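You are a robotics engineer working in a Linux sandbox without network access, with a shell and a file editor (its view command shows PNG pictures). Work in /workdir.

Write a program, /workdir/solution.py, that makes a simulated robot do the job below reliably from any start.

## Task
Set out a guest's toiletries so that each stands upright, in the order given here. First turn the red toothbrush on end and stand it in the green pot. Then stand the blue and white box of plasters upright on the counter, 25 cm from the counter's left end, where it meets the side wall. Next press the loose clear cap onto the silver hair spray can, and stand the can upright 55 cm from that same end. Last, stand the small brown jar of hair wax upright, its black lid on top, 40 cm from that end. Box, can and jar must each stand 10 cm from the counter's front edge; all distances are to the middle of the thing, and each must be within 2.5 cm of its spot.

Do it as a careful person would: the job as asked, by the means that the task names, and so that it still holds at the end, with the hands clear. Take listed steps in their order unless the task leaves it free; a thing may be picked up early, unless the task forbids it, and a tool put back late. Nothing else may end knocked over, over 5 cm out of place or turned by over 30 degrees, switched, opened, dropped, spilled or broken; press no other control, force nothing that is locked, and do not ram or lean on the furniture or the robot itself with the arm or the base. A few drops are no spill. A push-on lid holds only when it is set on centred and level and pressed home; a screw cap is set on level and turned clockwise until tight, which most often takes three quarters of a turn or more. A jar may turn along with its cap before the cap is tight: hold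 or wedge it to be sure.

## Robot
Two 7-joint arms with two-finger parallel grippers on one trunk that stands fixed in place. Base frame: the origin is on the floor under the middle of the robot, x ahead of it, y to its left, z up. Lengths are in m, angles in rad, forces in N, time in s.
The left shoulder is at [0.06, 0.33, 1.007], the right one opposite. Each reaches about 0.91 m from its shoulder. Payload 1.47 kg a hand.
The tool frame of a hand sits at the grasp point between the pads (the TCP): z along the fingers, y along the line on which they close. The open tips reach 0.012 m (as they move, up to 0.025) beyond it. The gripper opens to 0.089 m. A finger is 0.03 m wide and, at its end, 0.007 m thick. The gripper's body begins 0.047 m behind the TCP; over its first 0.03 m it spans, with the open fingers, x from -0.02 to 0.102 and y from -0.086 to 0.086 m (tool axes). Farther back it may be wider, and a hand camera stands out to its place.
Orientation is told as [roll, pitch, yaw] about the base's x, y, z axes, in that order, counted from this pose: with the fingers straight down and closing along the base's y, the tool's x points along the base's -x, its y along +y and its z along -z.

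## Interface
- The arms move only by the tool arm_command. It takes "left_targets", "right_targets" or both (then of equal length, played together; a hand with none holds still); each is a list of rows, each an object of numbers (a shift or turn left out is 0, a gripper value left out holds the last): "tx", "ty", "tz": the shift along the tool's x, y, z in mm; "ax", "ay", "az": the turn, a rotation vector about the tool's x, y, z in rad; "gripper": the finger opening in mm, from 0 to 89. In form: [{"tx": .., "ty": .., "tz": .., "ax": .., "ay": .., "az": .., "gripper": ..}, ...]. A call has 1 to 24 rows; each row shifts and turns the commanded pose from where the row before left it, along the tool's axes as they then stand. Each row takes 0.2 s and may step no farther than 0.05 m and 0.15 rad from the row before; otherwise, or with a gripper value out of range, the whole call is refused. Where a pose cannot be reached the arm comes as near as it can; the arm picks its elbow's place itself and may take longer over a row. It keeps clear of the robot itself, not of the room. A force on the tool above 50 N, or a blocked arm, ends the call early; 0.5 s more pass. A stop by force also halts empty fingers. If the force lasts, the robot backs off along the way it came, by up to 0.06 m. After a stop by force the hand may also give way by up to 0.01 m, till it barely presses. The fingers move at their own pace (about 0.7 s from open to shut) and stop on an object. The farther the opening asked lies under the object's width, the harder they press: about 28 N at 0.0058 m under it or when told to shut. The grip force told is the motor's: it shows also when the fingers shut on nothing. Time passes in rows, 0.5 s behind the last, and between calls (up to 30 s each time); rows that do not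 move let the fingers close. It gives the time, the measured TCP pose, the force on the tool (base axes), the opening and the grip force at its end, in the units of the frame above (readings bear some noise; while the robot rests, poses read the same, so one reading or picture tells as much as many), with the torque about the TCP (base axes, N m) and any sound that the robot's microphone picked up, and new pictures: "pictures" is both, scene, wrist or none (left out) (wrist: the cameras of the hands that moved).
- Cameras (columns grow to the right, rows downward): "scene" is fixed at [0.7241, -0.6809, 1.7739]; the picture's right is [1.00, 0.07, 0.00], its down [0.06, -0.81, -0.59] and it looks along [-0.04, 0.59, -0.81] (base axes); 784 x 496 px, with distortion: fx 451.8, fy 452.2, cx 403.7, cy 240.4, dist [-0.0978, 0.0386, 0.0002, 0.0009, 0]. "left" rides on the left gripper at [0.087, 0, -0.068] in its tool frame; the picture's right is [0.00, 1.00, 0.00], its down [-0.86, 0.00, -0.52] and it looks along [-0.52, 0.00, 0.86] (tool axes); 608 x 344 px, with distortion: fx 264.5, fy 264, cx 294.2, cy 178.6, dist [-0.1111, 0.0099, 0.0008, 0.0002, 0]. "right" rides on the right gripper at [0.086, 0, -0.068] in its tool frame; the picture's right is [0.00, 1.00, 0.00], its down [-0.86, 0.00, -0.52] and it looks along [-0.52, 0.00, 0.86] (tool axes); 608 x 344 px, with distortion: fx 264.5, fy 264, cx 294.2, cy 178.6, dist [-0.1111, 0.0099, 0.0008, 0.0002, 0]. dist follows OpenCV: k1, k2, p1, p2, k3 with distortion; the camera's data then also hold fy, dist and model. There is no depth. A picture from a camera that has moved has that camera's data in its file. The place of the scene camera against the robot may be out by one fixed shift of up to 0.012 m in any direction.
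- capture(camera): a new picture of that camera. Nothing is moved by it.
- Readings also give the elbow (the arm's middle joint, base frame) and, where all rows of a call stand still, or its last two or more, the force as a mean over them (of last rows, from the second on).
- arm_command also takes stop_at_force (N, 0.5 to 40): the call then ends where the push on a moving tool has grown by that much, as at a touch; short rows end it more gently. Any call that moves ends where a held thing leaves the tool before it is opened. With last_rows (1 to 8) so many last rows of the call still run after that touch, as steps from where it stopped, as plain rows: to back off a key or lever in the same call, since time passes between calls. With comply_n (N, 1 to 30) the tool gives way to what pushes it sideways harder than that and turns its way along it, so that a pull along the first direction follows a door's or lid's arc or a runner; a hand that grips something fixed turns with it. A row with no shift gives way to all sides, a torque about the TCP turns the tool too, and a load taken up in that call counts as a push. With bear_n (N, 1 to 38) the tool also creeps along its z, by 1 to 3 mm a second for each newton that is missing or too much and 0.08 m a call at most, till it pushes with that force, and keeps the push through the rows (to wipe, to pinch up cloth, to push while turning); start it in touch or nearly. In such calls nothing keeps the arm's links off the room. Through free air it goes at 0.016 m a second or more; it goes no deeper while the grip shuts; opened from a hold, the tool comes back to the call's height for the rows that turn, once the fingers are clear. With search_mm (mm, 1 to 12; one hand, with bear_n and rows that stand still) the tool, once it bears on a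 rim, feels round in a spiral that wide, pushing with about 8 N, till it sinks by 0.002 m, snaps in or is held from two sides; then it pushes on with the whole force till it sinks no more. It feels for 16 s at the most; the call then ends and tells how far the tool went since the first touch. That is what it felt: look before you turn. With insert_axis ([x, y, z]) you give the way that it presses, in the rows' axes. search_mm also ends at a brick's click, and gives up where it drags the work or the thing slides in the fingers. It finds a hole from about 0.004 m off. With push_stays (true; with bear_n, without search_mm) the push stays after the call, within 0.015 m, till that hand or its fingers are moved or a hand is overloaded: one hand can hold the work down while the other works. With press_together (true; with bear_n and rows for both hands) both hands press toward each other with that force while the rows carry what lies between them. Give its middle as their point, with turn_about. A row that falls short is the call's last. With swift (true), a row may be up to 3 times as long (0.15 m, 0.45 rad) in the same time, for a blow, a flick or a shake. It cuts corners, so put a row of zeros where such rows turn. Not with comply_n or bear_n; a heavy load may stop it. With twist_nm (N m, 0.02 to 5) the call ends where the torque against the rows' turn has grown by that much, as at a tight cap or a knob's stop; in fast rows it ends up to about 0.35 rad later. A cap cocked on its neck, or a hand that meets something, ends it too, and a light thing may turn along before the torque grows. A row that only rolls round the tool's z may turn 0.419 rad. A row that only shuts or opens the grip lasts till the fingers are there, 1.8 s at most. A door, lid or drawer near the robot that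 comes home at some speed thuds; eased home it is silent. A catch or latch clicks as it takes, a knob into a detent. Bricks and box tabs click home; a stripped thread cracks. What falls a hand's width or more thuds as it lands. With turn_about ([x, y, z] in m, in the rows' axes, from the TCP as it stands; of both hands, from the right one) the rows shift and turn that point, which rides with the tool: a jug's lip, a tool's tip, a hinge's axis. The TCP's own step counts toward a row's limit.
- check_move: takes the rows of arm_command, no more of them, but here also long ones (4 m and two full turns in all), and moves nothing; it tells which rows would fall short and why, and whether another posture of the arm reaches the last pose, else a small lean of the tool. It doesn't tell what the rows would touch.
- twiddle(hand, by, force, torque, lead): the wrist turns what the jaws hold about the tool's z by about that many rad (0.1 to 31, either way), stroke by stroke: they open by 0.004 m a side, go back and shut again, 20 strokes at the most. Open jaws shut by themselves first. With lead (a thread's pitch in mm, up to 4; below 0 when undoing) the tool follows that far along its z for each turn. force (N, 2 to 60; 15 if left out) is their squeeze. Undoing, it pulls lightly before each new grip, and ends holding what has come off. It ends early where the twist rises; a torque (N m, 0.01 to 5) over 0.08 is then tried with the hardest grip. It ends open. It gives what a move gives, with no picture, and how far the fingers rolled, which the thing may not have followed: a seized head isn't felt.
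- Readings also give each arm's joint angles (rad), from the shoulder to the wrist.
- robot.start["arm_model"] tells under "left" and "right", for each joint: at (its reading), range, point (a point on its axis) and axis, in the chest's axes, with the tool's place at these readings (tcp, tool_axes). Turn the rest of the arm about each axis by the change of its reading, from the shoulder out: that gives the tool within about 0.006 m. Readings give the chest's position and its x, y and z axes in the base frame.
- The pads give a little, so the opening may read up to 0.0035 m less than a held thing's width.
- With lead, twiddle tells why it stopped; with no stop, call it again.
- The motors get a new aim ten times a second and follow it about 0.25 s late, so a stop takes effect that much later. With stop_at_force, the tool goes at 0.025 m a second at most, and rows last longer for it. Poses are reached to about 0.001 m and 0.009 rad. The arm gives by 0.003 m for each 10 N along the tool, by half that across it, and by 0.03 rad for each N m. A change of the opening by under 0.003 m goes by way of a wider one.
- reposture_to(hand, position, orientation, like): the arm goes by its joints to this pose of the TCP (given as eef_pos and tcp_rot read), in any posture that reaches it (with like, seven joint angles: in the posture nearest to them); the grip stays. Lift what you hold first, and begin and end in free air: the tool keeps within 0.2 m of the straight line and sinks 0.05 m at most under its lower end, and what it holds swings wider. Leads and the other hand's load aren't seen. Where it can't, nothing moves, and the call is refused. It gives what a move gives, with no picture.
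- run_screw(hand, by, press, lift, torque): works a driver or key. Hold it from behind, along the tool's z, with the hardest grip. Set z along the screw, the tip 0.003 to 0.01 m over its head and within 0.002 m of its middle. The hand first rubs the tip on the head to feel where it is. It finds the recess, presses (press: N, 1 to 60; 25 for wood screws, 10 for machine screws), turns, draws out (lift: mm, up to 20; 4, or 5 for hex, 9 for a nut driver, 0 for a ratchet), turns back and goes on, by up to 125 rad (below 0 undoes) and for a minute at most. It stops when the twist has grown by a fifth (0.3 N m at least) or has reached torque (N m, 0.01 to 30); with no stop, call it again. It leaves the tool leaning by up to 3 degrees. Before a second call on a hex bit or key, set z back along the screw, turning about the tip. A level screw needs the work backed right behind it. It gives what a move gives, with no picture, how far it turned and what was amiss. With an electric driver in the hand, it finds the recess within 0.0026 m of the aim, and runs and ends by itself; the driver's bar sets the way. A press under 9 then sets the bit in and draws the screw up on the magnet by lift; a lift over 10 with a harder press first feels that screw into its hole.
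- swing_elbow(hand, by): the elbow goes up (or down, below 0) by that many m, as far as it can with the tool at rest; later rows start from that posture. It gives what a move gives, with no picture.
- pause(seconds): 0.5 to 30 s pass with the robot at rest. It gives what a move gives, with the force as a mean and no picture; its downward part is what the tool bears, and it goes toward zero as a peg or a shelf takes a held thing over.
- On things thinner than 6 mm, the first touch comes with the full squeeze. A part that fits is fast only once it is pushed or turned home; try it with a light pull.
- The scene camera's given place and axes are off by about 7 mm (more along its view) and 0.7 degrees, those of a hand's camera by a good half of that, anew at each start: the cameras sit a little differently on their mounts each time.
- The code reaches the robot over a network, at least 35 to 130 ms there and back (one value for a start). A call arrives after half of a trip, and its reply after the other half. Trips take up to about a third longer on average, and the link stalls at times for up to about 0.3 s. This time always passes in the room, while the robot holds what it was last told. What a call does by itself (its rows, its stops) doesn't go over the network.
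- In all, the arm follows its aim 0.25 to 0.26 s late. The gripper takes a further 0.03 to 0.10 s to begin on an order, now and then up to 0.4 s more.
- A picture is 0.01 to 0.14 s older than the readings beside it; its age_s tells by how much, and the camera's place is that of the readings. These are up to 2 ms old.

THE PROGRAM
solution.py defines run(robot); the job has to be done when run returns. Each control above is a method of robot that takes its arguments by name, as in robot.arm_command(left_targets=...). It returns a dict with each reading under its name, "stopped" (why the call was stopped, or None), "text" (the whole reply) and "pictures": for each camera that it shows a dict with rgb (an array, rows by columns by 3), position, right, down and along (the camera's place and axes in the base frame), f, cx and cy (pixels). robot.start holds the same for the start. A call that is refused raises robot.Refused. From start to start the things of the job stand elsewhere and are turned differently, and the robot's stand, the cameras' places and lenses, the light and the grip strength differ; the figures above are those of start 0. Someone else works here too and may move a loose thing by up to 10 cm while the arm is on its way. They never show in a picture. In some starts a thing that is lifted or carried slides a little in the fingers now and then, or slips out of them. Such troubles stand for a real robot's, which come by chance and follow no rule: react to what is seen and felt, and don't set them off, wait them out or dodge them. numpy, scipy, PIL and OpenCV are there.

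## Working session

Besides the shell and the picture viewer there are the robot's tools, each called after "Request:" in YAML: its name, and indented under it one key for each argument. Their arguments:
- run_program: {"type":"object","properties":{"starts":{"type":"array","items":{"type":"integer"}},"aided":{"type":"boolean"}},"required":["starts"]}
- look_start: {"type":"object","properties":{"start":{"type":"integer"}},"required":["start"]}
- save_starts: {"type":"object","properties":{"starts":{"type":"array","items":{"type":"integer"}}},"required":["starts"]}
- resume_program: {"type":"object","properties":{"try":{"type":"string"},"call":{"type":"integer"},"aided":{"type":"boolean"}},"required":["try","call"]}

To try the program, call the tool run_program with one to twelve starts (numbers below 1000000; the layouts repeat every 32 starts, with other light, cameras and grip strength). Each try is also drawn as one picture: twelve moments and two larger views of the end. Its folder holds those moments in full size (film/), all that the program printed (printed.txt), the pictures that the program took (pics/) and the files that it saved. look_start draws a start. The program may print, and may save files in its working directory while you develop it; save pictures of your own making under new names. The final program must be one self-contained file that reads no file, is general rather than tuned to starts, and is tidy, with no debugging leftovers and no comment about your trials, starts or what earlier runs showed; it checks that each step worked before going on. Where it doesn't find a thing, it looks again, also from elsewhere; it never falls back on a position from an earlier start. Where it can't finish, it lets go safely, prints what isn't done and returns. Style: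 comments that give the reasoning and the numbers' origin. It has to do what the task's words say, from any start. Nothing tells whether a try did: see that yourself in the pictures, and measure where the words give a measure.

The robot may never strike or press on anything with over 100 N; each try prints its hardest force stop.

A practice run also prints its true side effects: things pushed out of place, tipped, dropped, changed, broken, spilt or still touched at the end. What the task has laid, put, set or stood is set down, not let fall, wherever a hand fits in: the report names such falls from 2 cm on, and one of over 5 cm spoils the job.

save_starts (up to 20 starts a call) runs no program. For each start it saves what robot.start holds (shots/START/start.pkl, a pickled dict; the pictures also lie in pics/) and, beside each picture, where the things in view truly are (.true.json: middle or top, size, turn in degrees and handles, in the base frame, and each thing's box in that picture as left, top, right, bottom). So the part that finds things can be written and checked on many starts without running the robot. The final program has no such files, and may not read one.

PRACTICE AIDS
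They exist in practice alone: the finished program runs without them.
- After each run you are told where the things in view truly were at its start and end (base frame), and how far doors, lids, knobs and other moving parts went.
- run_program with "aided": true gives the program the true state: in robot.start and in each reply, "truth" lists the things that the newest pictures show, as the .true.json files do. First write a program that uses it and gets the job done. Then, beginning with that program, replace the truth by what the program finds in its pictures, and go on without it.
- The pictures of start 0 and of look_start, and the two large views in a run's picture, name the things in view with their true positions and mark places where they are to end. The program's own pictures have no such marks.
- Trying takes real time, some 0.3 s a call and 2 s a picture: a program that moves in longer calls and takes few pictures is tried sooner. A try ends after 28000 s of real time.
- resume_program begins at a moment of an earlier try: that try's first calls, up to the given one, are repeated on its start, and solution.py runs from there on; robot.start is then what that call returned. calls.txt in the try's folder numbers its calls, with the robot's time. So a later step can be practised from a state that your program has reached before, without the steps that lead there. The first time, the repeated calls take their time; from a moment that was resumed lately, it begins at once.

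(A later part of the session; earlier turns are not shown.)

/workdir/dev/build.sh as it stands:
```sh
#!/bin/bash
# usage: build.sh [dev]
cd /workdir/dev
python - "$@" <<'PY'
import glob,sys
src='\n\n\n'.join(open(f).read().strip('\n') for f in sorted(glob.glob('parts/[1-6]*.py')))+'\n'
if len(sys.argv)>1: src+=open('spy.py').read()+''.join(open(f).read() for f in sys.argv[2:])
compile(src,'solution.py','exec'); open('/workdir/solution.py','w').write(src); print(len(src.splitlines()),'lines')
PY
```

```bash
cd /workdir/dev; cat parts/60_job.py
```

```text
# ---------------------------------------------------------------------------
# The job
# ---------------------------------------------------------------------------

ATTEMPTS = 10       # for each step
ON_SPOT = 0.018     # of the task's 0.025, the rest is left for the cameras' error
TOUCH = 2.5         # well over the force reading's noise of 0.5
PRESS = 16          # the cap snaps on at 10 to 13; from about 17 on, the pads slide on it


@dataclass
class Goal:
    """Where a held thing is to go. poses(held) gives the hand's end poses and their costs."""
    place: np.ndarray
    poses: object
    rise: float = LIFT      # the way ends this far above, and the rest is felt for
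    into: tuple = ()        # the thing that it goes into or onto


class NoWay(Trouble):
    def __init__(self, name, goal):
        super().__init__(f"neither hand can bring the {name} to its place")
        self.name, self.goal = name, goal


class Job:
    def __init__(self, robot):
        self.world = World(robot)
        self.things = self.world.things
        self.cap_holds = False
        self.cap_in_doubt = False       # it has been lost from sight, and may be upside down

    # --- Goals -------------------------------------------------------------

    def spot(self, name):
        return self.world.counter.place(FROM_EDGE, FROM_WALL[name])

    def onto_spot(self, name):
        """The task's spot or, if something stands close by, a place as near to it as may be."""
        shifts = np.vstack([[0, 0], 0.013 * turn(2, np.arange(8) * np.pi / 4)[:, :2, 0]])

        def poses(held):
            ends = holding_poses(held, self.spot(name) + shifts)
            cost = np.repeat(300 * np.hypot(*shifts.T), len(HEADINGS))
            # The box looks best with its face to the front.
            return ends, cost + (name == "box") * 0.5 * np.abs(np.cos(ends[:, HEADING] - self.world.counter.yaw))
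        return Goal(self.spot(name), poses)

    def aside(self, name, near=None, away=(), any_way_up=False):
        """A place with room all round, off the task's spots and well away from some other
        places, as near as may be to where the thing is or to a given place."""
        from_edge, from_wall = lattice(np.arange(0.08, 0.27, 0.03), np.arange(0.12, 1.05, 0.03)).T
        beside_sink = (from_edge < 0.18) | (from_wall < 0.55)
        places = self.world.counter.place(from_edge[beside_sink], from_wall[beside_sink])
        taken = [thing.centre[:2] for other, thing in self.things.items() if other != name]
        taken += [self.spot(other) for other in FROM_WALL]
        wanted = [0.16 if "brush" in (name, other) else 0.11 for other in self.things if other != name]
        wanted += [0.11] * len(FROM_WALL) + [0.2] * len(away)
        lack = np.clip(wanted - np.linalg.norm(places[:, None] - [*taken, *away], axis=2), 0, None)
        if near is None:
            near = self.holder(name).pose[:2] if self.holder(name) else self.things[name].centre[:2]
        cost = 5 * np.linalg.norm(places - near, axis=1) + 60 * lack.max(1)
        best = np.argsort(cost)[:8]
        leans = (0, *LYING, np.pi) if any_way_up else (0,)
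        # The brush cannot stand, and no hand turns a thing over in one go.
        if name == "brush" or self.upside_down(name):
            leans = LYING

        def poses(held):
            ends = np.vstack([holding_poses(held, places[best], lean=lean) for lean in leans])
            return ends, np.repeat(np.add.outer(np.abs(leans), cost[best]), len(HEADINGS)) + np.abs(ends[:, TILT])
        return Goal(places[best[0]], poses)

    def into_pot(self):
        """Let go upright, the brush would fall against the rim and its foot skid across the pot.
        So it is set in leaning by 0.17 rad, which brings it within 3 mm of the rim."""
        def poses(held):
            ends = []
            for lean in (-0.17, 0.17):
                leaning = holding_poses(held, self.things["pot"].centre[:2], COUNTER_Z + POT_FLOOR, lean)
                # Its foot stands 7 mm off the pot's middle, and its own middle 16 mm farther out.
                leaning[:, :2] += 0.023 * unit((tool_axes(leaning) @ held.up)[:, :2])
                ends.append(leaning)
            ends = np.vstack(ends)
            return ends, np.abs(ends[:, TILT])
        # Its foot passes 25 mm over the rim, which allows for a slide in the fingers.
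        return Goal(self.things["pot"].centre[:2], poses, 2 * HALF["pot"][2] - POT_FLOOR + 0.025, ("pot",))

    def onto_can(self):
        def poses(held):
            ends = holding_poses(held, self.things["can"].centre[:2], COUNTER_Z + CAP_SEAT)
            return ends, np.zeros(len(ends))
        return Goal(self.things["can"].centre[:2], poses, 2 * HALF["can"][2] - CAP_SEAT + 0.025, ("can",))

    # --- Taking hold -------------------------------------------------------

    def upside_down(self, name):
        return name in self.things and self.things[name].up[2] < -0.7

    def holder(self, name):
        return next((hand for hand in self.world.hands if hand.held and hand.held.name == name), None)

    def plan_pick(self, hand, name, goal, without):
        """The best grasp from which the thing can go on to its goal, and the route to above it."""
        thing, world = self.things[name], self.world
        grasps = grasps_of(thing, goal.into)
        gap = grasps[0].opening
        poses = np.array([grasp.pose for grasp in grasps])
        top = thing.centre[2] + thing.depth()
        rise = np.maximum(0.05, top + HOVER + lowest_tip(poses[:, TILT], gap) - poses[:, Z])
        descent = subdivide(np.stack([raised(poses, rise), poses], 1), 0.02, 1)
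        cost = tightness(world.scene(hand, without, near=(name,)).hand_clearance(descent, gap), begins_tight=False)
        cost += [grasp.cost for grasp in grasps]
        ways = plan_travel(world.scene(hand, without), hand, raised(poses, rise), cost, gap, poses[:, None])
        best, tried = (np.inf, None, None), set()
        for total, i, route, joints in ways:
            kind = tuple(np.round(poses[i, HEADING:] * [1, 20, 20]))     # like grasps fare alike
            if kind in tried:
                continue
            tried.add(kind)
            grasp = replace(grasps[i], pose=raised(route[-1], -rise[i]))
            carry = plan_carry(world.scene(hand, (name, *without), reserve=True), hand, joints, grasp.pose,
                               grasp.held, grasp.width, *goal.poses(grasp.held), goal.rise, goal.into)
            if carry and total + carry[0] < best[0]:
                best = total + carry[0], grasp, route
            if len(tried) >= (4 if best[1] else 24):
                break
        return best[1:]

    def expect(self, thing, within):
        """Raise unless a thing was seen where it was, and that close."""
        if thing.name in self.world.missing:
            raise Trouble(f"the {thing.name} is not where it was")
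        now = self.things[thing.name]
        if np.linalg.norm(now.centre - thing.centre) > within or np.trace(now.axes.T @ thing.axes) < 2.9:
            raise Trouble(f"the {thing.name} has moved")
        return now

    def choose(self, name, goal, without=()):
        """Hand, grasp and route to take a thing to its goal, were some others not there; or None."""
        # The hand on whose side the thing and its goal lie gets the first try.
        for hand in self.world.hands[::1 if self.things[name].centre[Y] + goal.place[Y] > -0.1 else -1]:
            self.world.stand_by(self.world.other(hand))
            if hand.twisted:
                self.world.overhead(hand, np.clip(hand.pose[Y], -0.34, 0.2))
            grasp, route = self.plan_pick(hand, name, goal, without)
            if grasp:
                return hand, grasp, route
        return None

    def make_way(self, name, goal):
        """No hand can take a thing to its goal: move it or a neighbour aside, or bring the two closer."""
        if name == "brush":
            goal = self.aside(name)
            if self.choose(name, goal):
                return self.put(name, goal)
        ends = np.array([self.things[name].centre[:2], goal.place])
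        for other in [other for other in self.things if other not in (name, "brush", "pot", *goal.into)]:
            close = np.linalg.norm(ends - self.things[other].centre[:2], axis=1).min() < 0.2
            if close and self.choose(name, goal, without=(other,)):
                steps = len(self.steps_left())
                self.put(other, self.aside(other, away=ends))
                if len(self.steps_left()) > steps:
                    # The neighbour is to go back to its spot next, so this one has to leave first.
                    self.put(name, self.aside(name))
                return None
        if np.linalg.norm(ends[0] - ends[1]) > 0.2 or "can" not in goal.into:
            return self.put(name, self.aside(name, near=goal.place))
        return self.put("can", self.aside("can", near=self.spot("can"), away=ends[1:]))

    def pick(self, name, goal):
        self.empty_hands()
        world, thing = self.world, self.things[name]
        choice = self.choose(name, goal)
        if choice is None:
            raise NoWay(name, goal)
        hand, grasp, route = choice

        hand.grip(grasp.opening)
        known = dict(self.things)
        if route[-2, Z] > route[-1, Z] + 0.04:
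            self.go(hand, route[1:-1])
            world.look(hand)
            for other in known.values():
                self.expect(other, 0.02)
            route = route[-2:]
        self.go(hand, route[1:])
        world.look(hand, name)
        for other in known.values():
            self.expect(other, 0.02)

        # The grasp follows what the close look tells.
        now = self.things[name]
        swing = now.axes @ thing.axes.T
        pose = grasp.pose.copy()
        pose[:3] = now.centre + swing @ (pose[:3] - thing.centre)
        pose[HEADING] += np.arctan2(swing[1, 0], swing[0, 0])
        hover = raised(pose, hand.pose[Z] - pose[Z])
        self.go(hand, [hover])
        if name == "cap" and self.cap_in_doubt and now.upright:
            self.feel_for_top(hand, now)
            hand.grip(grasp.opening)
        try:
            self.close_on(hand, now, pose, grasp)
        except Trouble:
            hand.grip(grasp.opening)
            hand.move([hover], 0.02)
            raise
        return hand

    def feel_for_top(self, hand, cap):
        """The clear cap looks the same either way up, so the shut tips feel whether they go into it."""
        hover, inside = hand.pose, hand.pose.copy()
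        inside[:3] = cap.centre - tip_reach(0) * tool_axes(hover)[:, 2]
        inside[Z] = cap.centre[Z] + cap.half[Z] + lowest_tip(hover[TILT], 0) - 0.008
        hand.grip(0)
        self.go(hand, [raised(inside, 0.02)], 0.01)
        closed = hand.feel(inside, TOUCH)
        self.go(hand, [raised(inside, 0.02), hover], 0.01)
        if not closed:
            self.things["cap"] = replace(cap, axes=cap.axes @ turn(1, np.pi))
            raise Trouble("the cap stands upside down")
        self.cap_in_doubt = False

    def close_on(self, hand, thing, pose, grasp):
        if hand.feel(raised(pose, 0.003), 4, 0.01):
            self.world.missing.add(thing.name)
            raise Trouble(f"the hand met something on its way down to the {thing.name}")
        self.world.track(self.world.view(hand), thing.name)
        self.expect(thing, 0.008)
        if thing.name == "brush":
            # It lies so low that the tips have to feel for the counter and stay just off it.
            hand.grip(grasp.width + 0.007)
            hand.feel(raised(pose, -0.008), 2, 0.002)
            hand.move([raised(hand.pose, 0.0007)])
        else:
            hand.move([pose])
        hand.grip(0)
        # The pads give by up to 3.5 mm.
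        if not max(grasp.width - 0.007, 0.003) < hand.gap < grasp.width + 0.008:
            self.world.missing.add(thing.name)
            raise Trouble(f"the fingers missed the {thing.name}")
        held = grasp.held.moved(pose[:3], tool_axes(pose)).seen_from(*hand.measured())
        held.centre[1] = grasp.held.centre[1]       # the fingers centre it
        hand.held, hand.width = held, hand.gap
        del self.things[thing.name]

    # --- Carrying and setting down -----------------------------------------

    def go(self, hand, route, *steps, **options):
        stopped = hand.move(route, *steps, **options)
        self.check_hold(hand)
        if stopped:
            raise Trouble(f"the {hand.side} arm was stopped: {stopped}")

    def check_hold(self, hand):
        """Raise if the fingers have closed up, as the held thing is gone then."""
        if hand.held and hand.gap < 0.6 * hand.width:
            name = hand.held.name
            self.let_go(hand)
            self.world.missing.add(name)
            raise Trouble(f"the {name} slipped out of the fingers")

    def carry(self, hand, goal):
        """Bring the held thing over its goal, allowing for slides in the fingers and for things
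        that were moved meanwhile. Returns the end pose, which then lies straight below."""
        world = self.world
        for _ in range(5):
            world.stand_by(world.other(hand))
            plan = plan_carry(world.scene(hand), hand, hand.joints, hand.pose, hand.held, hand.width,
                              *goal.poses(hand.held), goal.rise, goal.into)
            if plan is None:
                raise Trouble(f"no way to carry the {hand.held.name}")
            _, route, end = plan
            chosen = np.argmin(np.abs(wrap(goal.poses(hand.held)[0] - end)).sum(1))
            known = dict(self.things)
            self.go(hand, route[1:2], 0.015)
            self.go(hand, route[2:-1], 0.02, 0.1)
            # A thing that has slid down in the fingers meets what is under it early.
            if hand.feel(route[-1], 6, 0.02):
                self.go(hand, [raised(hand.pose, LIFT)], 0.015)
            self.check_hold(hand)
            views = world.look(hand, *goal.into)
            if world.missing.intersection(goal.into):
                raise Trouble(f"the {goal.into[0]} is not where it was")
            if goal.into:
                # The hand's own camera sees the cap well, but the thin brush only edge on.
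                hand.held = fit_in_hand(views[:1 + (hand.held.name == "brush")], hand.held, hand.measured())
            change = wrap(goal.poses(hand.held)[0][chosen] - end)
            shifted = max(np.linalg.norm(self.things[name].centre - known[name].centre) for name in known)
            if np.linalg.norm(change[:2]) < 0.008 and abs(change[TILT]) < 0.06 and shifted < 0.015:
                end = end + change
                self.go(hand, [raised(end, hand.pose[Z] - end[Z])], 0.003, 0.03)
                return end
        raise Trouble(f"the {hand.held.name} does not come to rest over its place")

    def let_go(self, hand):
        """Open the fingers and draw back. The thing is taken to be where it was held."""
        thing = hand.held.moved(*hand.measured())
        hand.grip(hand.width + 0.025)
        hand.held = None
        self.things[thing.name] = thing
        self.world.slant.pop(thing.name, None)
        return thing

    def set_down(self, hand, end, goal):
        """Lower the held thing until it rests, let go, and withdraw."""
        touched = hand.feel(raised(end, -0.03), TOUCH)
        self.check_hold(hand)
        for name in goal.into:
            # The last chance to see that it was moved meanwhile.
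            centre = self.things[name].centre
            self.world.track(self.world.view(self.world.other(hand)), name)
            touched &= name not in self.world.missing and np.linalg.norm(self.things[name].centre - centre) < 0.015
        if not touched or hand.pose[Z] > end[Z] + 0.03:
            hand.move([raised(end, goal.rise)], 0.015)
            raise Trouble(f"the {hand.held.name} did not come down on its place")
        away = withdrawn(hand.pose, hand.held)
        thing = self.let_go(hand)
        self.go(hand, [away], 0.02)
        return thing

    def put(self, name, goal):
        """Move a thing to a goal on the counter, and see that it rests there."""
        hand = self.holder(name) or self.pick(name, goal)
        thing = self.set_down(hand, self.carry(hand, goal), goal)
        self.things[name] = settled(thing)
        self.world.look(hand, name)

    # --- The steps ---------------------------------------------------------

    def pot_brush(self):
        goal = self.into_pot()
        hand = self.holder("brush") or self.pick("brush", goal)
        self.set_down(hand, self.carry(hand, goal), goal)
        self.see_into_pot(hand)

    def see_into_pot(self, hand):
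        """The red handle in the pot shows only from above."""
        world, pot = self.world, self.things["pot"].centre
        world.stand_by(world.other(hand))
        world.overhead(hand, pot[1], world.counter.measure(pot)[0])
        view = world.view(hand)
        world.track(view, "pot")
        world.find([view], ["brush"])

    def stand(self, name, spot):
        for other in [name for name in ("can", "capped", "cap", "jar", "box") if name in self.things]:
            there = standing(name, self.spot(spot)).distance(self.things[other].balls()[:, :3].T)
            if other != name and not self.holder(name) and (there - self.things[other].balls()[:, 3]).min() < -0.004:
                self.put(other, self.aside(other))
        self.put(name, self.aside(name) if self.upside_down(name) else self.onto_spot(spot))

    def cap_can(self):
        for name in ("can", "cap", "capped"):
            if name in self.things and not self.things[name].upright:
                return self.put(name, self.aside(name))
        if "capped" in self.things:
            # The cap has come down on the can, or the can has fallen, so it may be loose.
            return self.press_home(self.pick("capped", self.onto_spot("can")))
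        goal = self.onto_can()
        hand = self.holder("cap") or self.pick("cap", goal)
        end = self.carry(hand, goal)
        touched = hand.feel(raised(end, -0.025), 3)
        self.check_hold(hand)
        # The cap first meets the can 2 mm above its seat. Far higher up, it is on the dome or the button.
        if not touched or hand.pose[Z] > end[Z] + 0.015:
            self.go(hand, [raised(end, goal.rise)], 0.01)
            raise Trouble("the cap did not go onto the can")
        tool = hand.measured()
        hand.held = standing("capped", hand.held.moved(*tool).centre).seen_from(*tool)
        del self.things["can"]
        return self.press_home(hand)

    def press_home(self, hand):
        """Press the cap down and try it: it is home if the can's weight of 1.6 N comes up with it."""
        can = standing("can", hand.held.moved(*hand.measured()).centre)
        hand.feel(raised(hand.pose, -0.022), PRESS, 0.001)
        self.check_hold(hand)
        position, axes = hand.measured()
        hand.held = standing("capped", can.centre).seen_from(position, axes)
        self.go(hand, [raised(hand.pose, position[Z] + LIFT - hand.pose[Z])], 0.005)
        self.cap_holds = hand.load() > 0.9
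        if not self.cap_holds:
            cap = standing("cap", can.centre).moved(CAP_SEAT * UP, np.eye(3))
            hand.held, self.things["can"] = cap.seen_from(position, axes), can
            self.go(hand, [raised(hand.pose, self.onto_can().rise - LIFT)], 0.01)
            raise Trouble("the cap does not hold on the can")

    def stands(self, name, spot):
        thing = self.things.get(name)
        return (thing is not None and thing.upright and name not in self.world.missing
                and np.linalg.norm(thing.centre[:2] - self.spot(spot)) < ON_SPOT)

    def steps_left(self):
        steps = [("stand the toothbrush in the pot", self.world.potted, self.pot_brush),
                 ("stand the box on its spot", self.stands("box", "box"), lambda: self.stand("box", "box")),
                 ("press the cap onto the can", self.cap_holds, self.cap_can),
                 ("stand the can on its spot", self.stands("capped", "can"), lambda: self.stand("capped", "can")),
                 ("stand the jar on its spot", self.stands("jar", "jar"), lambda: self.stand("jar", "jar"))]
        return [(what, action) for what, done, action in steps if not done]

    def empty_hands(self):
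        """Put down whatever is held: close by if there is a way, else straight below."""
        for hand in self.world.hands:
            try:
                if hand.held:
                    self.put(hand.held.name, self.aside(hand.held.name, any_way_up=True))
            except Trouble:
                if hand.held:
                    hand.feel(raised(hand.pose, COUNTER_Z - hand.pose[Z]), TOUCH)
                    self.world.missing.add(self.let_go(hand).name)
                    hand.move([raised(hand.pose, 0.06)], 0.02)

    def last_look(self):
        """With both hands clear above the counter, check everything once more."""
        world, (left, right) = self.world, self.world.hands
        self.see_into_pot(right)
        world.stand_by(right)
        world.overhead(left, self.spot("jar")[1])
        view = world.view(left)
        world.missing |= {"box", "capped", "jar"} - world.track(view)

    def run(self):
        world, attempts = self.world, {}
        world.survey()
        checked = False
        while True:
            if world.missing:
                self.empty_hands()
                self.cap_holds &= "capped" not in world.missing
                self.cap_in_doubt |= bool(world.missing & {"cap", "capped"})
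                world.find_missing()
            steps = self.steps_left()
            if checked and not steps:
                return
            what, action = steps[0] if steps else ("check the result", self.last_look)
            attempts[what] = attempts.get(what, 0) + 1
            if attempts[what] > ATTEMPTS:
                raise Stuck(f"too many attempts to {what}")
            try:
                try:
                    action()
                except NoWay as blocked:
                    self.make_way(blocked.name, blocked.goal)
            except Trouble as trouble:
                print(f"Starting anew, as {trouble}.")
                # What fails twice with one grasp is tried with a fresh one.
                if attempts[what] % 2 == 0:
                    self.empty_hands()
            checked = not steps and not world.missing


def run(robot):
    job = Job(robot)
    try:
        job.run()
        print("Done: the toothbrush stands in the pot, and box, capped can and jar stand on their spots.")
    except (Stuck, robot.Refused) as reason:
        job.empty_hands()
        print(f"Stopped: {reason}. Not done: {'; '.join(what for what, _ in job.steps_left())}.")
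```

```bash
cd /workdir/dev; cat hook_drop.py; echo ------; cat spy.py; echo -----; cat dry.py | head -120
```

```text
PLAN={0.3619: ('cap', 'top', 0, 0), 0.3655: ('cap', 'frac', 0.8, 0), 0.3588: ('cap', 'frac', 0.6, 0), 0.3305: ('brush', 'frac', 0.8, 0), 0.303: ('brush', 'top', 0, 0), 0.3675: ('box', 'tip', 0.05, 0.7), 0.3865: ('jar', 'tip', 0.05, 1.0), 0.3531: ('capped', 'tip', 0.03, 0.4), 0.3443: ('cap', 'tip', 0.05, 1.2), 0.3838: ('cap', 'frac', 0.9, 0), 0.3279: ('brush', 'frac', 0.6, 0), 0.3389: ('box', 'tip', 0.08, 0.4)}
_carry=Job.carry; _done=[]
def carry(j,hand,goal):
    sc=PLAN.get(round(float(SPY.start['left_eef_pos'][0]),4))
    if not sc or _done or hand.held.name!=sc[0]: return _carry(j,hand,goal)
    _done.append(1); w=j.world; w.stand_by(w.other(hand))
    _,route,end=plan_carry(w.scene(hand),hand,hand.joints,hand.pose,hand.held,hand.width,*goal.poses(hand.held),goal.rise,goal.into)
    path=subdivide(route,.02,.1)
    if sc[1]=='top': hand.move(path[1:],.03)
    elif sc[1]=='frac': hand.move(path[1:int(len(path)*sc[2])],.03)
    else:
        hand.move(path[1:],.03); p=raised(hand.pose,sc[2]+.03); q=p.copy(); q[TILT]+=sc[3]*(1 if p[TILT]<.1 else -1); hand.move([p,q])
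    log('!! FORCED DROP',sc,r2(hand.pose)); print('forced',sc)
    hand.grip(hand.width+.02); hand.load()
    if sc[1]=='top': hand.move([raised(hand.pose,.04)])
    hand.grip(0); j.check_hold(hand); log('!! still held'); return _carry(j,hand,goal)
Job.carry=carry
------


# ======================= dev wrapper =======================
import time, pickle, os, sys, traceback
NAMES={'brush':'toothbrush','pot':'toothbrush pot','box':'box of plasters','can':'hair spray can','cap':'hair spray cap','jar':'hair wax tin'}
LOG=None; SPY=None
def log(*a):
    print(f'[{SPY.n:3d} {SPY.state["t"]:6.1f}]',*a,file=LOG,flush=True)
class Spy:
    def __init__(s,robot):
        s._r=robot; s.start=robot.start; s.Refused=robot.Refused; s.T={}; s.log=[]; s.state=dict(robot.start); s.note=''; s.n=0; s.job=None; s.events=[]
    def _take(s,rep):
        s.state.update({k:v for k,v in rep.items() if k not in('pictures','truth','arm_model')})
        for t in rep.get('truth') or []:
            if 'centre' not in t and t['name']=='toothbrush pot': t=dict(t,centre=[t['top'][0],t['top'][1],0.866])
            o=s.T.get(t['name'])
            if o and 'centre' in t and t['name'] in NAMES.values() and np.linalg.norm(np.subtract(o['centre'],t['centre']))>0.004:
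                d=[np.linalg.norm(np.subtract(s.state[h+'_eef_pos'],t['centre'])) for h in('left','right')]
                if min(d)>0.16: log(f"  !! {t['name']} moved {o['centre']} -> {t['centre']} tilt {t.get('tilt')} yaw {o.get('yaw')}->{t.get('yaw')} hands {np.round(d,2)}")
            s.T[t['name']]=t
        for c,p in (rep.get('pictures') or {}).items():
            if c=='scene': continue
            p=dict(p); p['png']=cv2.imencode('.png',p.pop('rgb'))[1]
            e=dict(cam=c,pic=p,state=dict(s.state),truth=dict(s.T),fresh=[t['name'] for t in rep.get('truth') or []],note=s.note,n=s.n)
            if s.job:
                w=s.job.world; pk=lambda t:t and (t.name,t.centre.copy(),t.axes.copy())
                e.update(things=[pk(t) for t in w.things.values()],held={h.side:pk(h.held) for h in w.hands},mounts={h.side:h.mount for h in w.hands},counter=w.counter and (w.counter.corner,w.counter.yaw),balls={h.side:h.balls() for h in w.hands})
            s.log.append(e)
        if s.job and s.job.world.counter and 'short counter' in s.T:
            P,A,_=s.job.world.hands[0].arm.forward(np.array([s.state['left_joint angles']])); a=A[0,3,1]; cl=s.T['short counter']['top'][1]+.31-(P[0,3,1]+.11*a+.048*np.sqrt(1-a*a))
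            if cl<.02 and s.n>4: log(f'  !! elbow {cl:.3f}',r2(s.state['left_joint angles']))
        if 'leant' in rep['text']: log('  !! leant',[l for l in rep['text'].splitlines() if 'leant' in l])
        if rep.get('stopped') and 'as much as was asked' not in rep['stopped']: log('  !! stop:',rep['stopped'])
        for l in rep['text'].splitlines():
            if l.startswith('heard'): log('  ',l)
    def __getattr__(s,n):
        f=getattr(s._r,n)
        def g(**k):
            rep=f(**k); s.n+=1; s._take(rep); return rep
        return g
def mm(v): return np.round(np.asarray(v)*1000,1).tolist()
def r2(v): return np.round(np.asarray(v,float),2).tolist()
def err(th):
    t=SPY.T.get(NAMES.get('can' if th.name=='capped' else th.name))
    if not t: return ''
    return f"err {mm(th.centre-t['centre'])} tilt {t.get('tilt')} yaw {t.get('yaw')}"
def desc(th): return f"{th.name} {mm(th.centre)} up {r2(th.up)} x {r2(th.axes[:,0])} {err(th)}"
def wrap_fn(owner,name,after=None,before=None):
    f=owner[name] if isinstance(owner,dict) else getattr(owner,name)
    def g(*a,**k):
        if before: before(*a,**k)
        t0=time.process_time(); r=f(*a,**k)
        if after: after(r,time.process_time()-t0,*a,**k)
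        return r
    if isinstance(owner,dict): owner[name]=g
    else: setattr(owner,name,g)
G=globals()
wrap_fn(G,'fit_on_counter',lambda r,t,v,th,pl,*a:log(f'      fit n={len(pl)} v={len(v)} d={np.linalg.norm(v[-1].position-r[0].centre):.2f} s={r[1]:.2f}',desc(r[0])))
wrap_fn(G,'fit_in_pot',lambda r,t,v,pot:log(f'      inpot s={r[1]:.2f}',desc(r[0])))
wrap_fn(G,'fit_in_hand',lambda r,t,v,held,tool:log(f'    inhand {held.name} shift {mm(r.centre-held.centre)} turn {np.arcsin(np.cross(held.up,r.up)[1]):.3f} | old {err(held.moved(*tool))} | new {err(r.moved(*tool))}'))
wrap_fn(G,'calibrated',lambda r,t,v:log('   calib',mm(r[0]),round(r[1],2)))
wrap_fn(G,'find_counter',lambda r,t,v:log('   counter',mm(r[0].corner),round(r[0].yaw,4),round(r[1],2),'true',SPY.T.get('short counter') and mm(np.add(SPY.T['short counter']['top'][:2],[-.385,.31]))))
wrap_fn(World,'view',None,lambda w,h,*a:log('    view',h.side,len(SPY.log),r2(h.pose)))
wrap_fn(World,'find_missing',None,lambda w:w.missing and (log('!! find missing',w.missing),SPY.events.append('missing '+','.join(w.missing))))
wrap_fn(World,'travel',lambda r,t,w,h,*a:r or log('!! no travel',h.side))
wrap_fn(Job,'plan_pick',lambda r,t,j,h,n,g,w:log('plan_pick',h.side,n,r[0] and r2(r[0].pose),f'{t:.1f}s'))
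wrap_fn(Job,'close_on',lambda r,t,j,h,*a:log('  holding',h.held.name,round(h.gap,4),err(h.held.moved(*h.measured()))))
wrap_fn(Job,'carry',lambda r,t,j,h,*a:log('  carried to',r2(r),round(h.gap,4),f'{t:.1f}s',h.held.name,err(h.held.moved(*h.measured()))))
wrap_fn(Job,'let_go',lambda r,t,j,h,*a:log('  let go',desc(r)))
wrap_fn(Hand,'feel',lambda r,t,h,p,f,*a:log('   feel',f,r,'short of aim',mm(h.measured()[0]-p[:3]),'F',h.read('force').tolist(),'gap',round(h.gap,4)))
_st=Hand.straighten
def _s(h):
    q,n,p=h.joints,SPY.n,h.pose; _st(h)
    if SPY.n>n: log('  straightened',h.side,r2(q),'->',r2(h.joints),mm(h.pose-p))
Hand.straighten=_s
wrap_fn(Hand,'load',lambda r,t,h,*a:log('   load',r))
wrap_fn(Job,'make_way',None,lambda j,n,g:(log('!! make way',n),SPY.events.append('make way '+n)))
_ti=Trouble.__init__
def _t(self,m): log('!! TROUBLE',m); _ti(self,m)
Trouble.__init__=_t
_ji=Job.__init__
def _j(self,r): _ji(self,r); SPY.job=self
Job.__init__=_j
_run=run
def run(robot):
    global LOG,SPY
    LOG=open('log.txt','w'); SPY=Spy(robot); SPY._take(robot.start)
    try: _run(SPY)
    except Exception: traceback.print_exc(file=LOG); print(traceback.format_exc()[-600:])
    finally:
        if SPY.events: print(SPY.events)
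        if SPY.job and SPY.job.world.counter:
            for t in SPY.job.things.values(): log('END',desc(t))
        pickle.dump(SPY.log,open('log.pkl','wb')); LOG.close()
-----
# kinematic stand-in for the robot: checks plans on the saved starts (no perception)
import pickle,json,sys,glob,types,time,numpy as np
from scipy.spatial.transform import Rotation as Rot
src='\n\n\n'.join(open(f).read().strip('\n') for f in sorted(glob.glob('/workdir/dev/parts/[1-6]*.py')))+'\n'
open('/tmp/dry_all.py','w').write(src); S=types.ModuleType('dry_all'); sys.modules['dry_all']=S; exec(compile(src,'/tmp/dry_all.py','exec'),S.__dict__)
NAMES={'brush':'toothbrush','pot':'toothbrush pot','box':'box of plasters','can':'hair spray can','cap':'hair spray cap','jar':'hair wax tin'}
def r2(v): return np.round(np.asarray(v,float),2).tolist()
class Fake:
    class Refused(Exception):pass
    def __init__(s,i):
        s.start=pickle.load(open(f'/workdir/shots/{i}/start.pkl','rb')); T={}
        for c in ['scene','left','right']:
            for t in json.load(open(f'/workdir/shots/{i}/pics/000_{c}.true.json'))['things']:
                if 'centre' not in t and t['name']=='toothbrush pot': t=dict(t,centre=t['top'],yaw=0)
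                T.setdefault(t['name'],t)
        j=T['hair wax tin']['centre']; T.setdefault('hair spray cap',dict(name='hair spray cap',centre=[j[0],j[1]+.1,.846],yaw=0))
        s.st={k:v for k,v in s.start.items() if k not in('pictures','truth')}; s.st.update(text='',stopped=None)
        s.arm={h:S.Arm(s.start['arm_model'][h],[0,0,1.007],np.eye(3)) for h in('left','right')}
        c=T['short counter']['top']; s.counter=S.Counter(np.array([c[0]-.385,c[1]+.31]),0.0); s.things={}; s.rows=0; s.out=[]; s.w=0; s.heavy=0
        for n,N in NAMES.items():
            c=np.array(T[N]['centre']); yaw=np.radians(T[N].get('yaw',0))
            s.things[n]=S.resting(n,S.turn(2,yaw)@S.turn(1,np.pi/2)).moved(c*[1,1,0],np.eye(3)) if n=='brush' else S.standing(n,c,yaw if n=='box' else 0)
    def arm_command(s,left_targets=None,right_targets=None,**k):
        h='left' if left_targets else 'right'; rows=left_targets or right_targets; s.rows+=len(rows)
        p=np.array(s.st[h+'_eef_pos']);R=Rot.from_euler('xyz',s.st[h+'_tcp_rot']).as_matrix()@np.diag([-1.,1,-1]); path=[]
        for r in rows:
            d=np.array([r.get(k,0) for k in('tx','ty','tz')])/1000;a=np.array([r.get(k,0) for k in('ax','ay','az')])
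            assert np.linalg.norm(d)<=0.05 and np.linalg.norm(a)<=0.15,(d,a)
            p=p+R@d;R=R@Rot.from_rotvec(a).as_matrix(); path.append(S.pose_from(p,R,0))
            if 'gripper' in r: s.st[h+'_finger_gap']=r['gripper']/1000 or s.w
        Q=s.arm[h].follow(np.array(s.st[h+'_joint angles']),np.array([path]))[0][0]; q=Q[-1]
        if h=='left':
            P,A,_=s.arm[h].forward(Q); a=A[:,3,1]; s.nl=getattr(s,'nl',0)+1
            if s.nl>1: s.cl=min(getattr(s,'cl',1),(s.counter.corner[1]-(P[:,3,1]+.11*a+.048*np.sqrt(1-a*a))).min())
        s.st[h+'_joint angles']=q;s.st[h+'_eef_pos']=p;s.st[h+'_tcp_rot']=Rot.from_matrix(R@np.diag([-1.,1,-1])).as_euler('xyz')
        return dict(s.st)
    def reposture_to(s,hand,position,orientation,like):
        q=np.array(like); s.out.append('UNBEND' if s.st[hand+'_joint angles'][5]<0 else 'tuck')
        R=Rot.from_euler('xyz',orientation).as_matrix()@np.diag([-1.,1,-1]); s.st[hand+'_joint angles']=s.arm[hand].follow(q,np.array([[S.pose_from(position,R,0)]*4]))[0][0,-1]
        return dict(s.st)
    def pause(s,**k):
        f=[0,0,-1.8]
        return dict(s.st,**{'left_mean force':f,'right_mean force':f})
def patch():
    W,J,H=S.World,S.Job,S.Hand
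    W.view=lambda w,h,p=None:None; W.look=lambda w,h,e=None:(e=="pot" and h.pose[2]>1.03 and w.watch(w.other(h),e) or None,None); W.track=lambda w,v,e=None:set(w.things)
    S.find_counter=lambda v:(F.counter,1); S.fit_in_hand=lambda v,held,tool:held
    def find(w,v,names):
        for n in names:
            if n not in w.things: w.things[n]=F.things[n]
            w.missing.discard(n)
        return not w.missing
    W.find=find
    def feel(h,pose,force,step=0.004):
        if force in(4,6): h.move([pose]); return False
        h.move([S.raised(pose,{2:0.008,S.TOUCH:0.03,3:0.027}.get(force,0.02))]); return True
    H.feel=feel
    co=J.close_on
    def close_on(j,hand,thing,pose,grasp): F.w=grasp.width; F.out.append(f'{hand.side[0]}:{thing.name}{r2(pose[3:])}'); return co(j,hand,thing,pose,grasp)
    J.close_on=close_on
    tr=W.travel
    def travel(w,h,g,c):
        r=tr(w,h,g,c)
        if not r: F.out.append(f'NOTRAVEL {h.side} {r2(g[0])}')
        return r
    W.travel=travel
patch()
def go(i,change=None):
    global F
    F=Fake(i); t=time.time()
    if change: change(F)
    import io,contextlib; b=io.StringIO()
    with contextlib.redirect_stdout(b): S.run(F)
    txt=b.getvalue().strip().replace('\n',' | '); ok='Done:' in txt
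    return ok,f"{i} {'ok' if ok else 'FAIL'} rows {F.rows} elbow {F.cl:.3f} {time.time()-t:.0f}s {' '.join(F.out)} {txt.split('Done:')[0].split('Not done')[0]}"
if __name__=='__main__':
    for i in map(int,sys.argv[1:]): print(go(i)[1],flush=True)
```

```bash
cd /workdir/dev; ./build.sh dev hook_drop.py
```

```text
2006 lines
```

Request:
run_program:
  starts: [11,13,7,9,0]
  aided: true

```text
start 11: the program ran to its end; ended at 194 s after 92 calls; force stops 0; side effects: hair spray/cap tipped; hair spray/cap on the floor; picture: runs/021_start11/film.png
truly, at the start (base frame, m): toothbrush middle [0.583, -0.316, 0.824], turned 121.0 degrees; toothbrush pot top [0.54, -0.142, 0.822], turned 129.0 degrees; box of plasters middle [0.481, 0.218, 0.868], turned -40.0 degrees; short counter top [0.765, 0.27, 0.816], turned -90.0 degrees; hair spray can middle [0.49, 0.115, 0.91], turned 143.0 degrees; hair wax tin middle [0.58, 0.18, 0.85], turned -90.0 degrees; spray button middle [0.49, 0.115, 1.013], slid to -0.0 (shut 0.0, open 0.003); toothbrush pot middle [0.54, -0.142, 0.866], turned 129.0 degrees; wax tin lid middle [0.58, 0.18, 0.88], turned -90.0 degrees; hair spray cap middle [0.58, 0.28, 0.846], turned -90.0 degrees
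truly, at the end (base frame, m): toothbrush middle [0.534, -0.117, 0.916], turned 103.0 degrees; toothbrush pot top [0.54, -0.142, 0.822], turned 129.0 degrees; box of plasters middle [0.479, 0.332, 0.868], turned -90.0 degrees; short counter top [0.765, 0.27, 0.816], turned -90.0 degrees; hair spray can middle [0.49, 0.115, 0.91], turned 143.0 degrees; hair wax tin middle [0.58, 0.18, 0.85], turned -90.0 degrees; spray button middle [0.49, 0.115, 1.013], slid to -0.0 (shut 0.0, open 0.003); toothbrush pot middle [0.54, -0.142, 0.866], turned 129.0 degrees; wax tin lid middle [0.58, 0.18, 0.88], turned -90.0 degrees; face cloth middle [0.765, 0.378, 0.82]; nail brush middle [0.73, 0.18, 0.833], turned -5.0 degrees; sponge middle [0.73, 0.07, 0.832]
truly, parts that move: spray button slides from 0 (shut) to 3 (open) mm: -0 at the start, -0 to -0 on the way, -0 at the end; drain stopper slides from 0 (shut) to 11 (open) mm: -0 at the start, -0 to -0 on the way, -0 at the end; soap pump slides from 0 (shut) to 15 (open) mm: -0 at the start, -0 to -0 on the way, -0 at the end; left cupboard door turns from 0 (shut) to 95 (open) degrees: 0 at the start, 0 to 0 on the way, 0 at the end; top towel drawer slides from 0 (shut) to 400 (open) mm: 0 at the start, 0 to 0 on the way, 0 at the end; second towel drawer slides from 0 (shut) to 400 (open) mm: 0 at the start, 0 to 0 on the way, 0 at the end
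forced ('cap', 'frac', 0.9, 0)
Starting anew, as the cap slipped out of the fingers.
Stopped: cannot find the cap. Not done: press the cap onto the can; stand the can on its spot; stand the jar on its spot.
['missing cap']

start 13: the program ran to its end; ended at 306 s after 148 calls; force stops 0; side effects: plaster box was dropped, not set down; box of plasters was let fall 12 cm into its place; picture: runs/021_start13/film.png
truly, at the start (base frame, m): toothbrush middle [0.438, -0.424, 0.824], turned 96.0 degrees; toothbrush pot top [0.607, -0.209, 0.822], turned -28.0 degrees; box of plasters middle [0.565, 0.319, 0.868], turned -40.0 degrees; short counter top [0.765, 0.22, 0.816], turned -90.0 degrees; hair spray can middle [0.446, 0.07, 0.91], turned -54.0 degrees; hair wax tin middle [0.58, 0.13, 0.85], turned -90.0 degrees; spray button middle [0.446, 0.07, 1.013], slid to -0.0 (shut 0.0, open 0.003); wax tin lid middle [0.58, 0.13, 0.88], turned -90.0 degrees; hair spray cap middle [0.58, 0.23, 0.846], turned -90.0 degrees; toothbrush pot middle [0.607, -0.209, 0.866], turned -28.0 degrees
truly, at the end (base frame, m): toothbrush middle [0.614, -0.184, 0.916], turned 79.0 degrees; toothbrush pot top [0.607, -0.209, 0.822], turned -28.0 degrees; box of plasters middle [0.481, 0.283, 0.868], turned 121.0 degrees; short counter top [0.765, 0.22, 0.816], turned -90.0 degrees; hair spray can middle [0.482, -0.018, 0.91], turned -53.0 degrees; hair wax tin middle [0.481, 0.133, 0.85], turned -90.0 degrees; spray button middle [0.482, -0.018, 1.013], slid to -0.0 (shut 0.0, open 0.003); hair spray cap middle [0.482, -0.018, 0.997], turned 1.0 degrees; wax tin lid middle [0.481, 0.133, 0.88], turned -90.0 degrees; nail brush middle [0.73,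 0.13, 0.833], turned -5.0 degrees; sponge middle [0.73, 0.02, 0.832]
truly, parts that move: spray button slides from 0 (shut) to 3 (open) mm: -0 at the start, -0 to -0 on the way, -0 at the end; left cupboard door turns from 0 (shut) to 95 (open) degrees: 0 at the start, 0 to 0 on the way, 0 at the end; soap pump slides from 0 (shut) to 15 (open) mm: -0 at the start, -0 to -0 on the way, -0 at the end; top towel drawer slides from 0 (shut) to 400 (open) mm: 0 at the start, 0 to 0 on the way, 0 at the end; second towel drawer slides from 0 (shut) to 400 (open) mm: 0 at the start, 0 to 0 on the way, 0 at the end
forced ('box', 'tip', 0.08, 0.4)
Starting anew, as the box slipped out of the fingers.
Done: the toothbrush stands in the pot, and box, capped can and jar stand on their spots.
['missing box']

start 7: the program ran to its end; ended at 129 s after 55 calls; force stops 0; side effects: none; picture: runs/021_start7/film.png
truly, at the start (base frame, m): toothbrush middle [0.518, -0.35, 0.824], turned -113.0 degrees; toothbrush pot top [0.647, -0.33, 0.822], turned -77.0 degrees; box of plasters middle [0.568, 0.36, 0.868], turned -40.0 degrees; short counter top [0.815, 0.17, 0.816], turned -90.0 degrees; hair spray can middle [0.464, -0.047, 0.91], turned 118.0 degrees; hair wax tin middle [0.63, 0.08, 0.85], turned -90.0 degrees; spray button middle [0.464, -0.047, 1.013], slid to -0.0 (shut 0.0, open 0.003); wax tin lid middle [0.63, 0.08, 0.88], turned -90.0 degrees
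truly, at the end (base frame, m): toothbrush middle [0.957, -0.442, 0.711], turned -17.0 degrees; box of plasters middle [0.568, 0.36, 0.868], turned -40.0 degrees; short counter top [0.815, 0.17, 0.816], turned -90.0 degrees; hair spray can middle [0.464, -0.047, 0.91], turned 118.0 degrees; hair wax tin middle [0.63, 0.08, 0.85], turned -90.0 degrees; spray button middle [0.464, -0.047, 1.013], slid to -0.0 (shut 0.0, open 0.003); wax tin lid middle [0.63, 0.08, 0.88], turned -90.0 degrees; sponge middle [0.78, -0.03, 0.832]; hair spray cap middle [0.63, 0.18, 0.846], turned -90.0 degrees; nail brush middle [0.78, 0.08, 0.833], turned -5.0 degrees; toothbrush pot middle [0.647, -0.33, 0.866], turned -77.0 degrees
truly, parts that move: spray button slides from 0 (shut) to 3 (open) mm: -0 at the start, -0 to -0 on the way, -0 at the end; left cupboard door turns from 0 (shut) to 95 (open) degrees: 0 at the start, 0 to 0 on the way, 0 at the end; soap pump slides from 0 (shut) to 15 (open) mm: -0 at the start, -0 to -0 on the way, -0 at the end
Starting anew, as the brush has moved.
Starting anew, as the brush slipped out of the fingers.
Stopped: cannot find the brush. Not done: stand the toothbrush in the pot; stand the box on its spot; press the cap onto the can; stand the can on its spot; stand the jar on its spot.
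['missing brush']

start 9: the program ran to its end; ended at 385 s after 179 calls; force stops 0; side effects: none; picture: runs/021_start9/film.png
truly, at the start (base frame, m): toothbrush middle [0.498, -0.327, 0.824], turned -74.0 degrees; toothbrush pot top [0.613, -0.361, 0.822], turned -141.0 degrees; box of plasters middle [0.482, 0.391, 0.868], turned -40.0 degrees; short counter top [0.815, 0.17, 0.816], turned -90.0 degrees; hair spray can middle [0.606, -0.11, 0.91], turned -179.0 degrees; hair wax tin middle [0.63, 0.08, 0.85], turned -90.0 degrees; spray button middle [0.606, -0.11, 1.013], slid to -0.0 (shut 0.0, open 0.003); toothbrush pot middle [0.613, -0.361, 0.866], turned -141.0 degrees
truly, at the end (base frame, m): toothbrush middle [0.627, -0.383, 0.916], turned -59.0 degrees; toothbrush pot top [0.613, -0.361, 0.822], turned -141.0 degrees; box of plasters middle [0.532, 0.233, 0.868], turned -90.0 degrees; short counter top [0.815, 0.17, 0.816], turned -90.0 degrees; hair spray can middle [0.531, -0.067, 0.91], turned -117.0 degrees; hair wax tin middle [0.53, 0.083, 0.85], turned -90.0 degrees; spray button middle [0.531, -0.067, 1.013], slid to -0.0 (shut 0.0, open 0.003); hair spray cap middle [0.531, -0.067, 0.997], turned -133.0 degrees; wax tin lid middle [0.53, 0.083, 0.88], turned -90.0 degrees; nail brush middle [0.78, 0.08, 0.833], turned -5.0 degrees; sponge middle [0.78, -0.03, 0.832]; toothbrush pot middle [0.613, -0.361, 0.866], turned -141.0 degrees
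truly, parts that move: spray button slides from 0 (shut) to 3 (open) mm: -0 at the start, -0 to -0 on the way, -0 at the end; left cupboard door turns from 0 (shut) to 95 (open) degrees: 0 at the start, 0 to 0 on the way, 0 at the end; soap pump slides from 0 (shut) to 15 (open) mm: -0 at the start, -0 to -0 on the way, -0 at the end; top towel drawer slides from 0 (shut) to 400 (open) mm: 0 at the start, 0 to 0 on the way, 0 at the end; second towel drawer slides from 0 (shut) to 400 (open) mm: 0 at the start, 0 to 0 on the way, 0 at the end
forced ('capped', 'tip', 0.03, 0.4)
Starting anew, as the capped slipped out of the fingers.
Done: the toothbrush stands in the pot, and box, capped can and jar stand on their spots.
['missing capped']

start 0: the program ran to its end; ended at 228 s after 95 calls; force stops 0; side effects: none; picture: runs/021_start0/film.png
truly, at the start (base frame, m): toothbrush middle [0.555, -0.188, 0.824], turned -165.0 degrees; toothbrush pot top [0.521, -0.435, 0.822], turned 84.0 degrees; box of plasters middle [0.568, 0.338, 0.868], turned -40.0 degrees; short counter top [0.815, 0.17, 0.816], turned -90.0 degrees; hair spray can middle [0.645, -0.111, 0.91], turned -167.0 degrees; hair wax tin middle [0.63, 0.08, 0.85], turned -90.0 degrees; spray button middle [0.645, -0.111, 1.013], slid to -0.0 (shut 0.0, open 0.003); wax tin lid middle [0.63, 0.08, 0.88], turned -90.0 degrees; hair spray cap middle [0.63, 0.18, 0.846], turned -90.0 degrees
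truly, at the end (base frame, m): toothbrush middle [0.518, -0.461, 0.916], turned -87.0 degrees; toothbrush pot top [0.521, -0.435, 0.822], turned 84.0 degrees; box of plasters middle [0.525, 0.235, 0.868], turned -75.0 degrees; short counter top [0.815, 0.17, 0.816], turned -90.0 degrees; hair spray can middle [0.645, -0.111, 0.91], turned -167.0 degrees; hair wax tin middle [0.63, 0.08, 0.85], turned -90.0 degrees; toothbrush pot middle [0.521, -0.435, 0.866], turned 84.0 degrees
truly, parts that move: spray button slides from 0 (shut) to 3 (open) mm: -0 at the start, -0 to -0 on the way, -0 at the end; left cupboard door turns from 0 (shut) to 95 (open) degrees: 0 at the start, 0 to 0 on the way, 0 at the end; top towel drawer slides from 0 (shut) to 400 (open) mm: 0 at the start, 0 to 0 on the way, 0 at the end; second towel drawer slides from 0 (shut) to 400 (open) mm: 0 at the start, 0 to 0 on the way, 0 at the end; soap pump slides from 0 (shut) to 15 (open) mm: -0 at the start, -0 to -0 on the way, -0 at the end
forced ('cap', 'top', 0, 0)
Starting anew, as the cap slipped out of the fingers.
Starting anew, as neither hand can bring the cap to its place.
Starting anew, as neither hand can bring the cap to its place.
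Starting anew, as neither hand can bring the cap to its place.
Starting anew, as neither hand can bring the cap to its place.
Starting anew, as neither hand can bring the cap to its place.
Starting anew, as neither hand can bring the cap to its place.
Starting anew, as neither hand can bring the cap to its place.
Starting anew, as neither hand can bring the cap to its place.
Starting anew, as neither hand can bring the cap to its place.
Stopped: too many attempts to press the cap onto the can. Not done: press the cap onto the can; stand the can on its spot; stand the jar on its spot.
['missing cap', 'make way cap', 'make way cap', 'make way cap', 'make way cap', 'make way cap', 'make way cap', 'make way cap', 'make way cap', 'make way cap']
```

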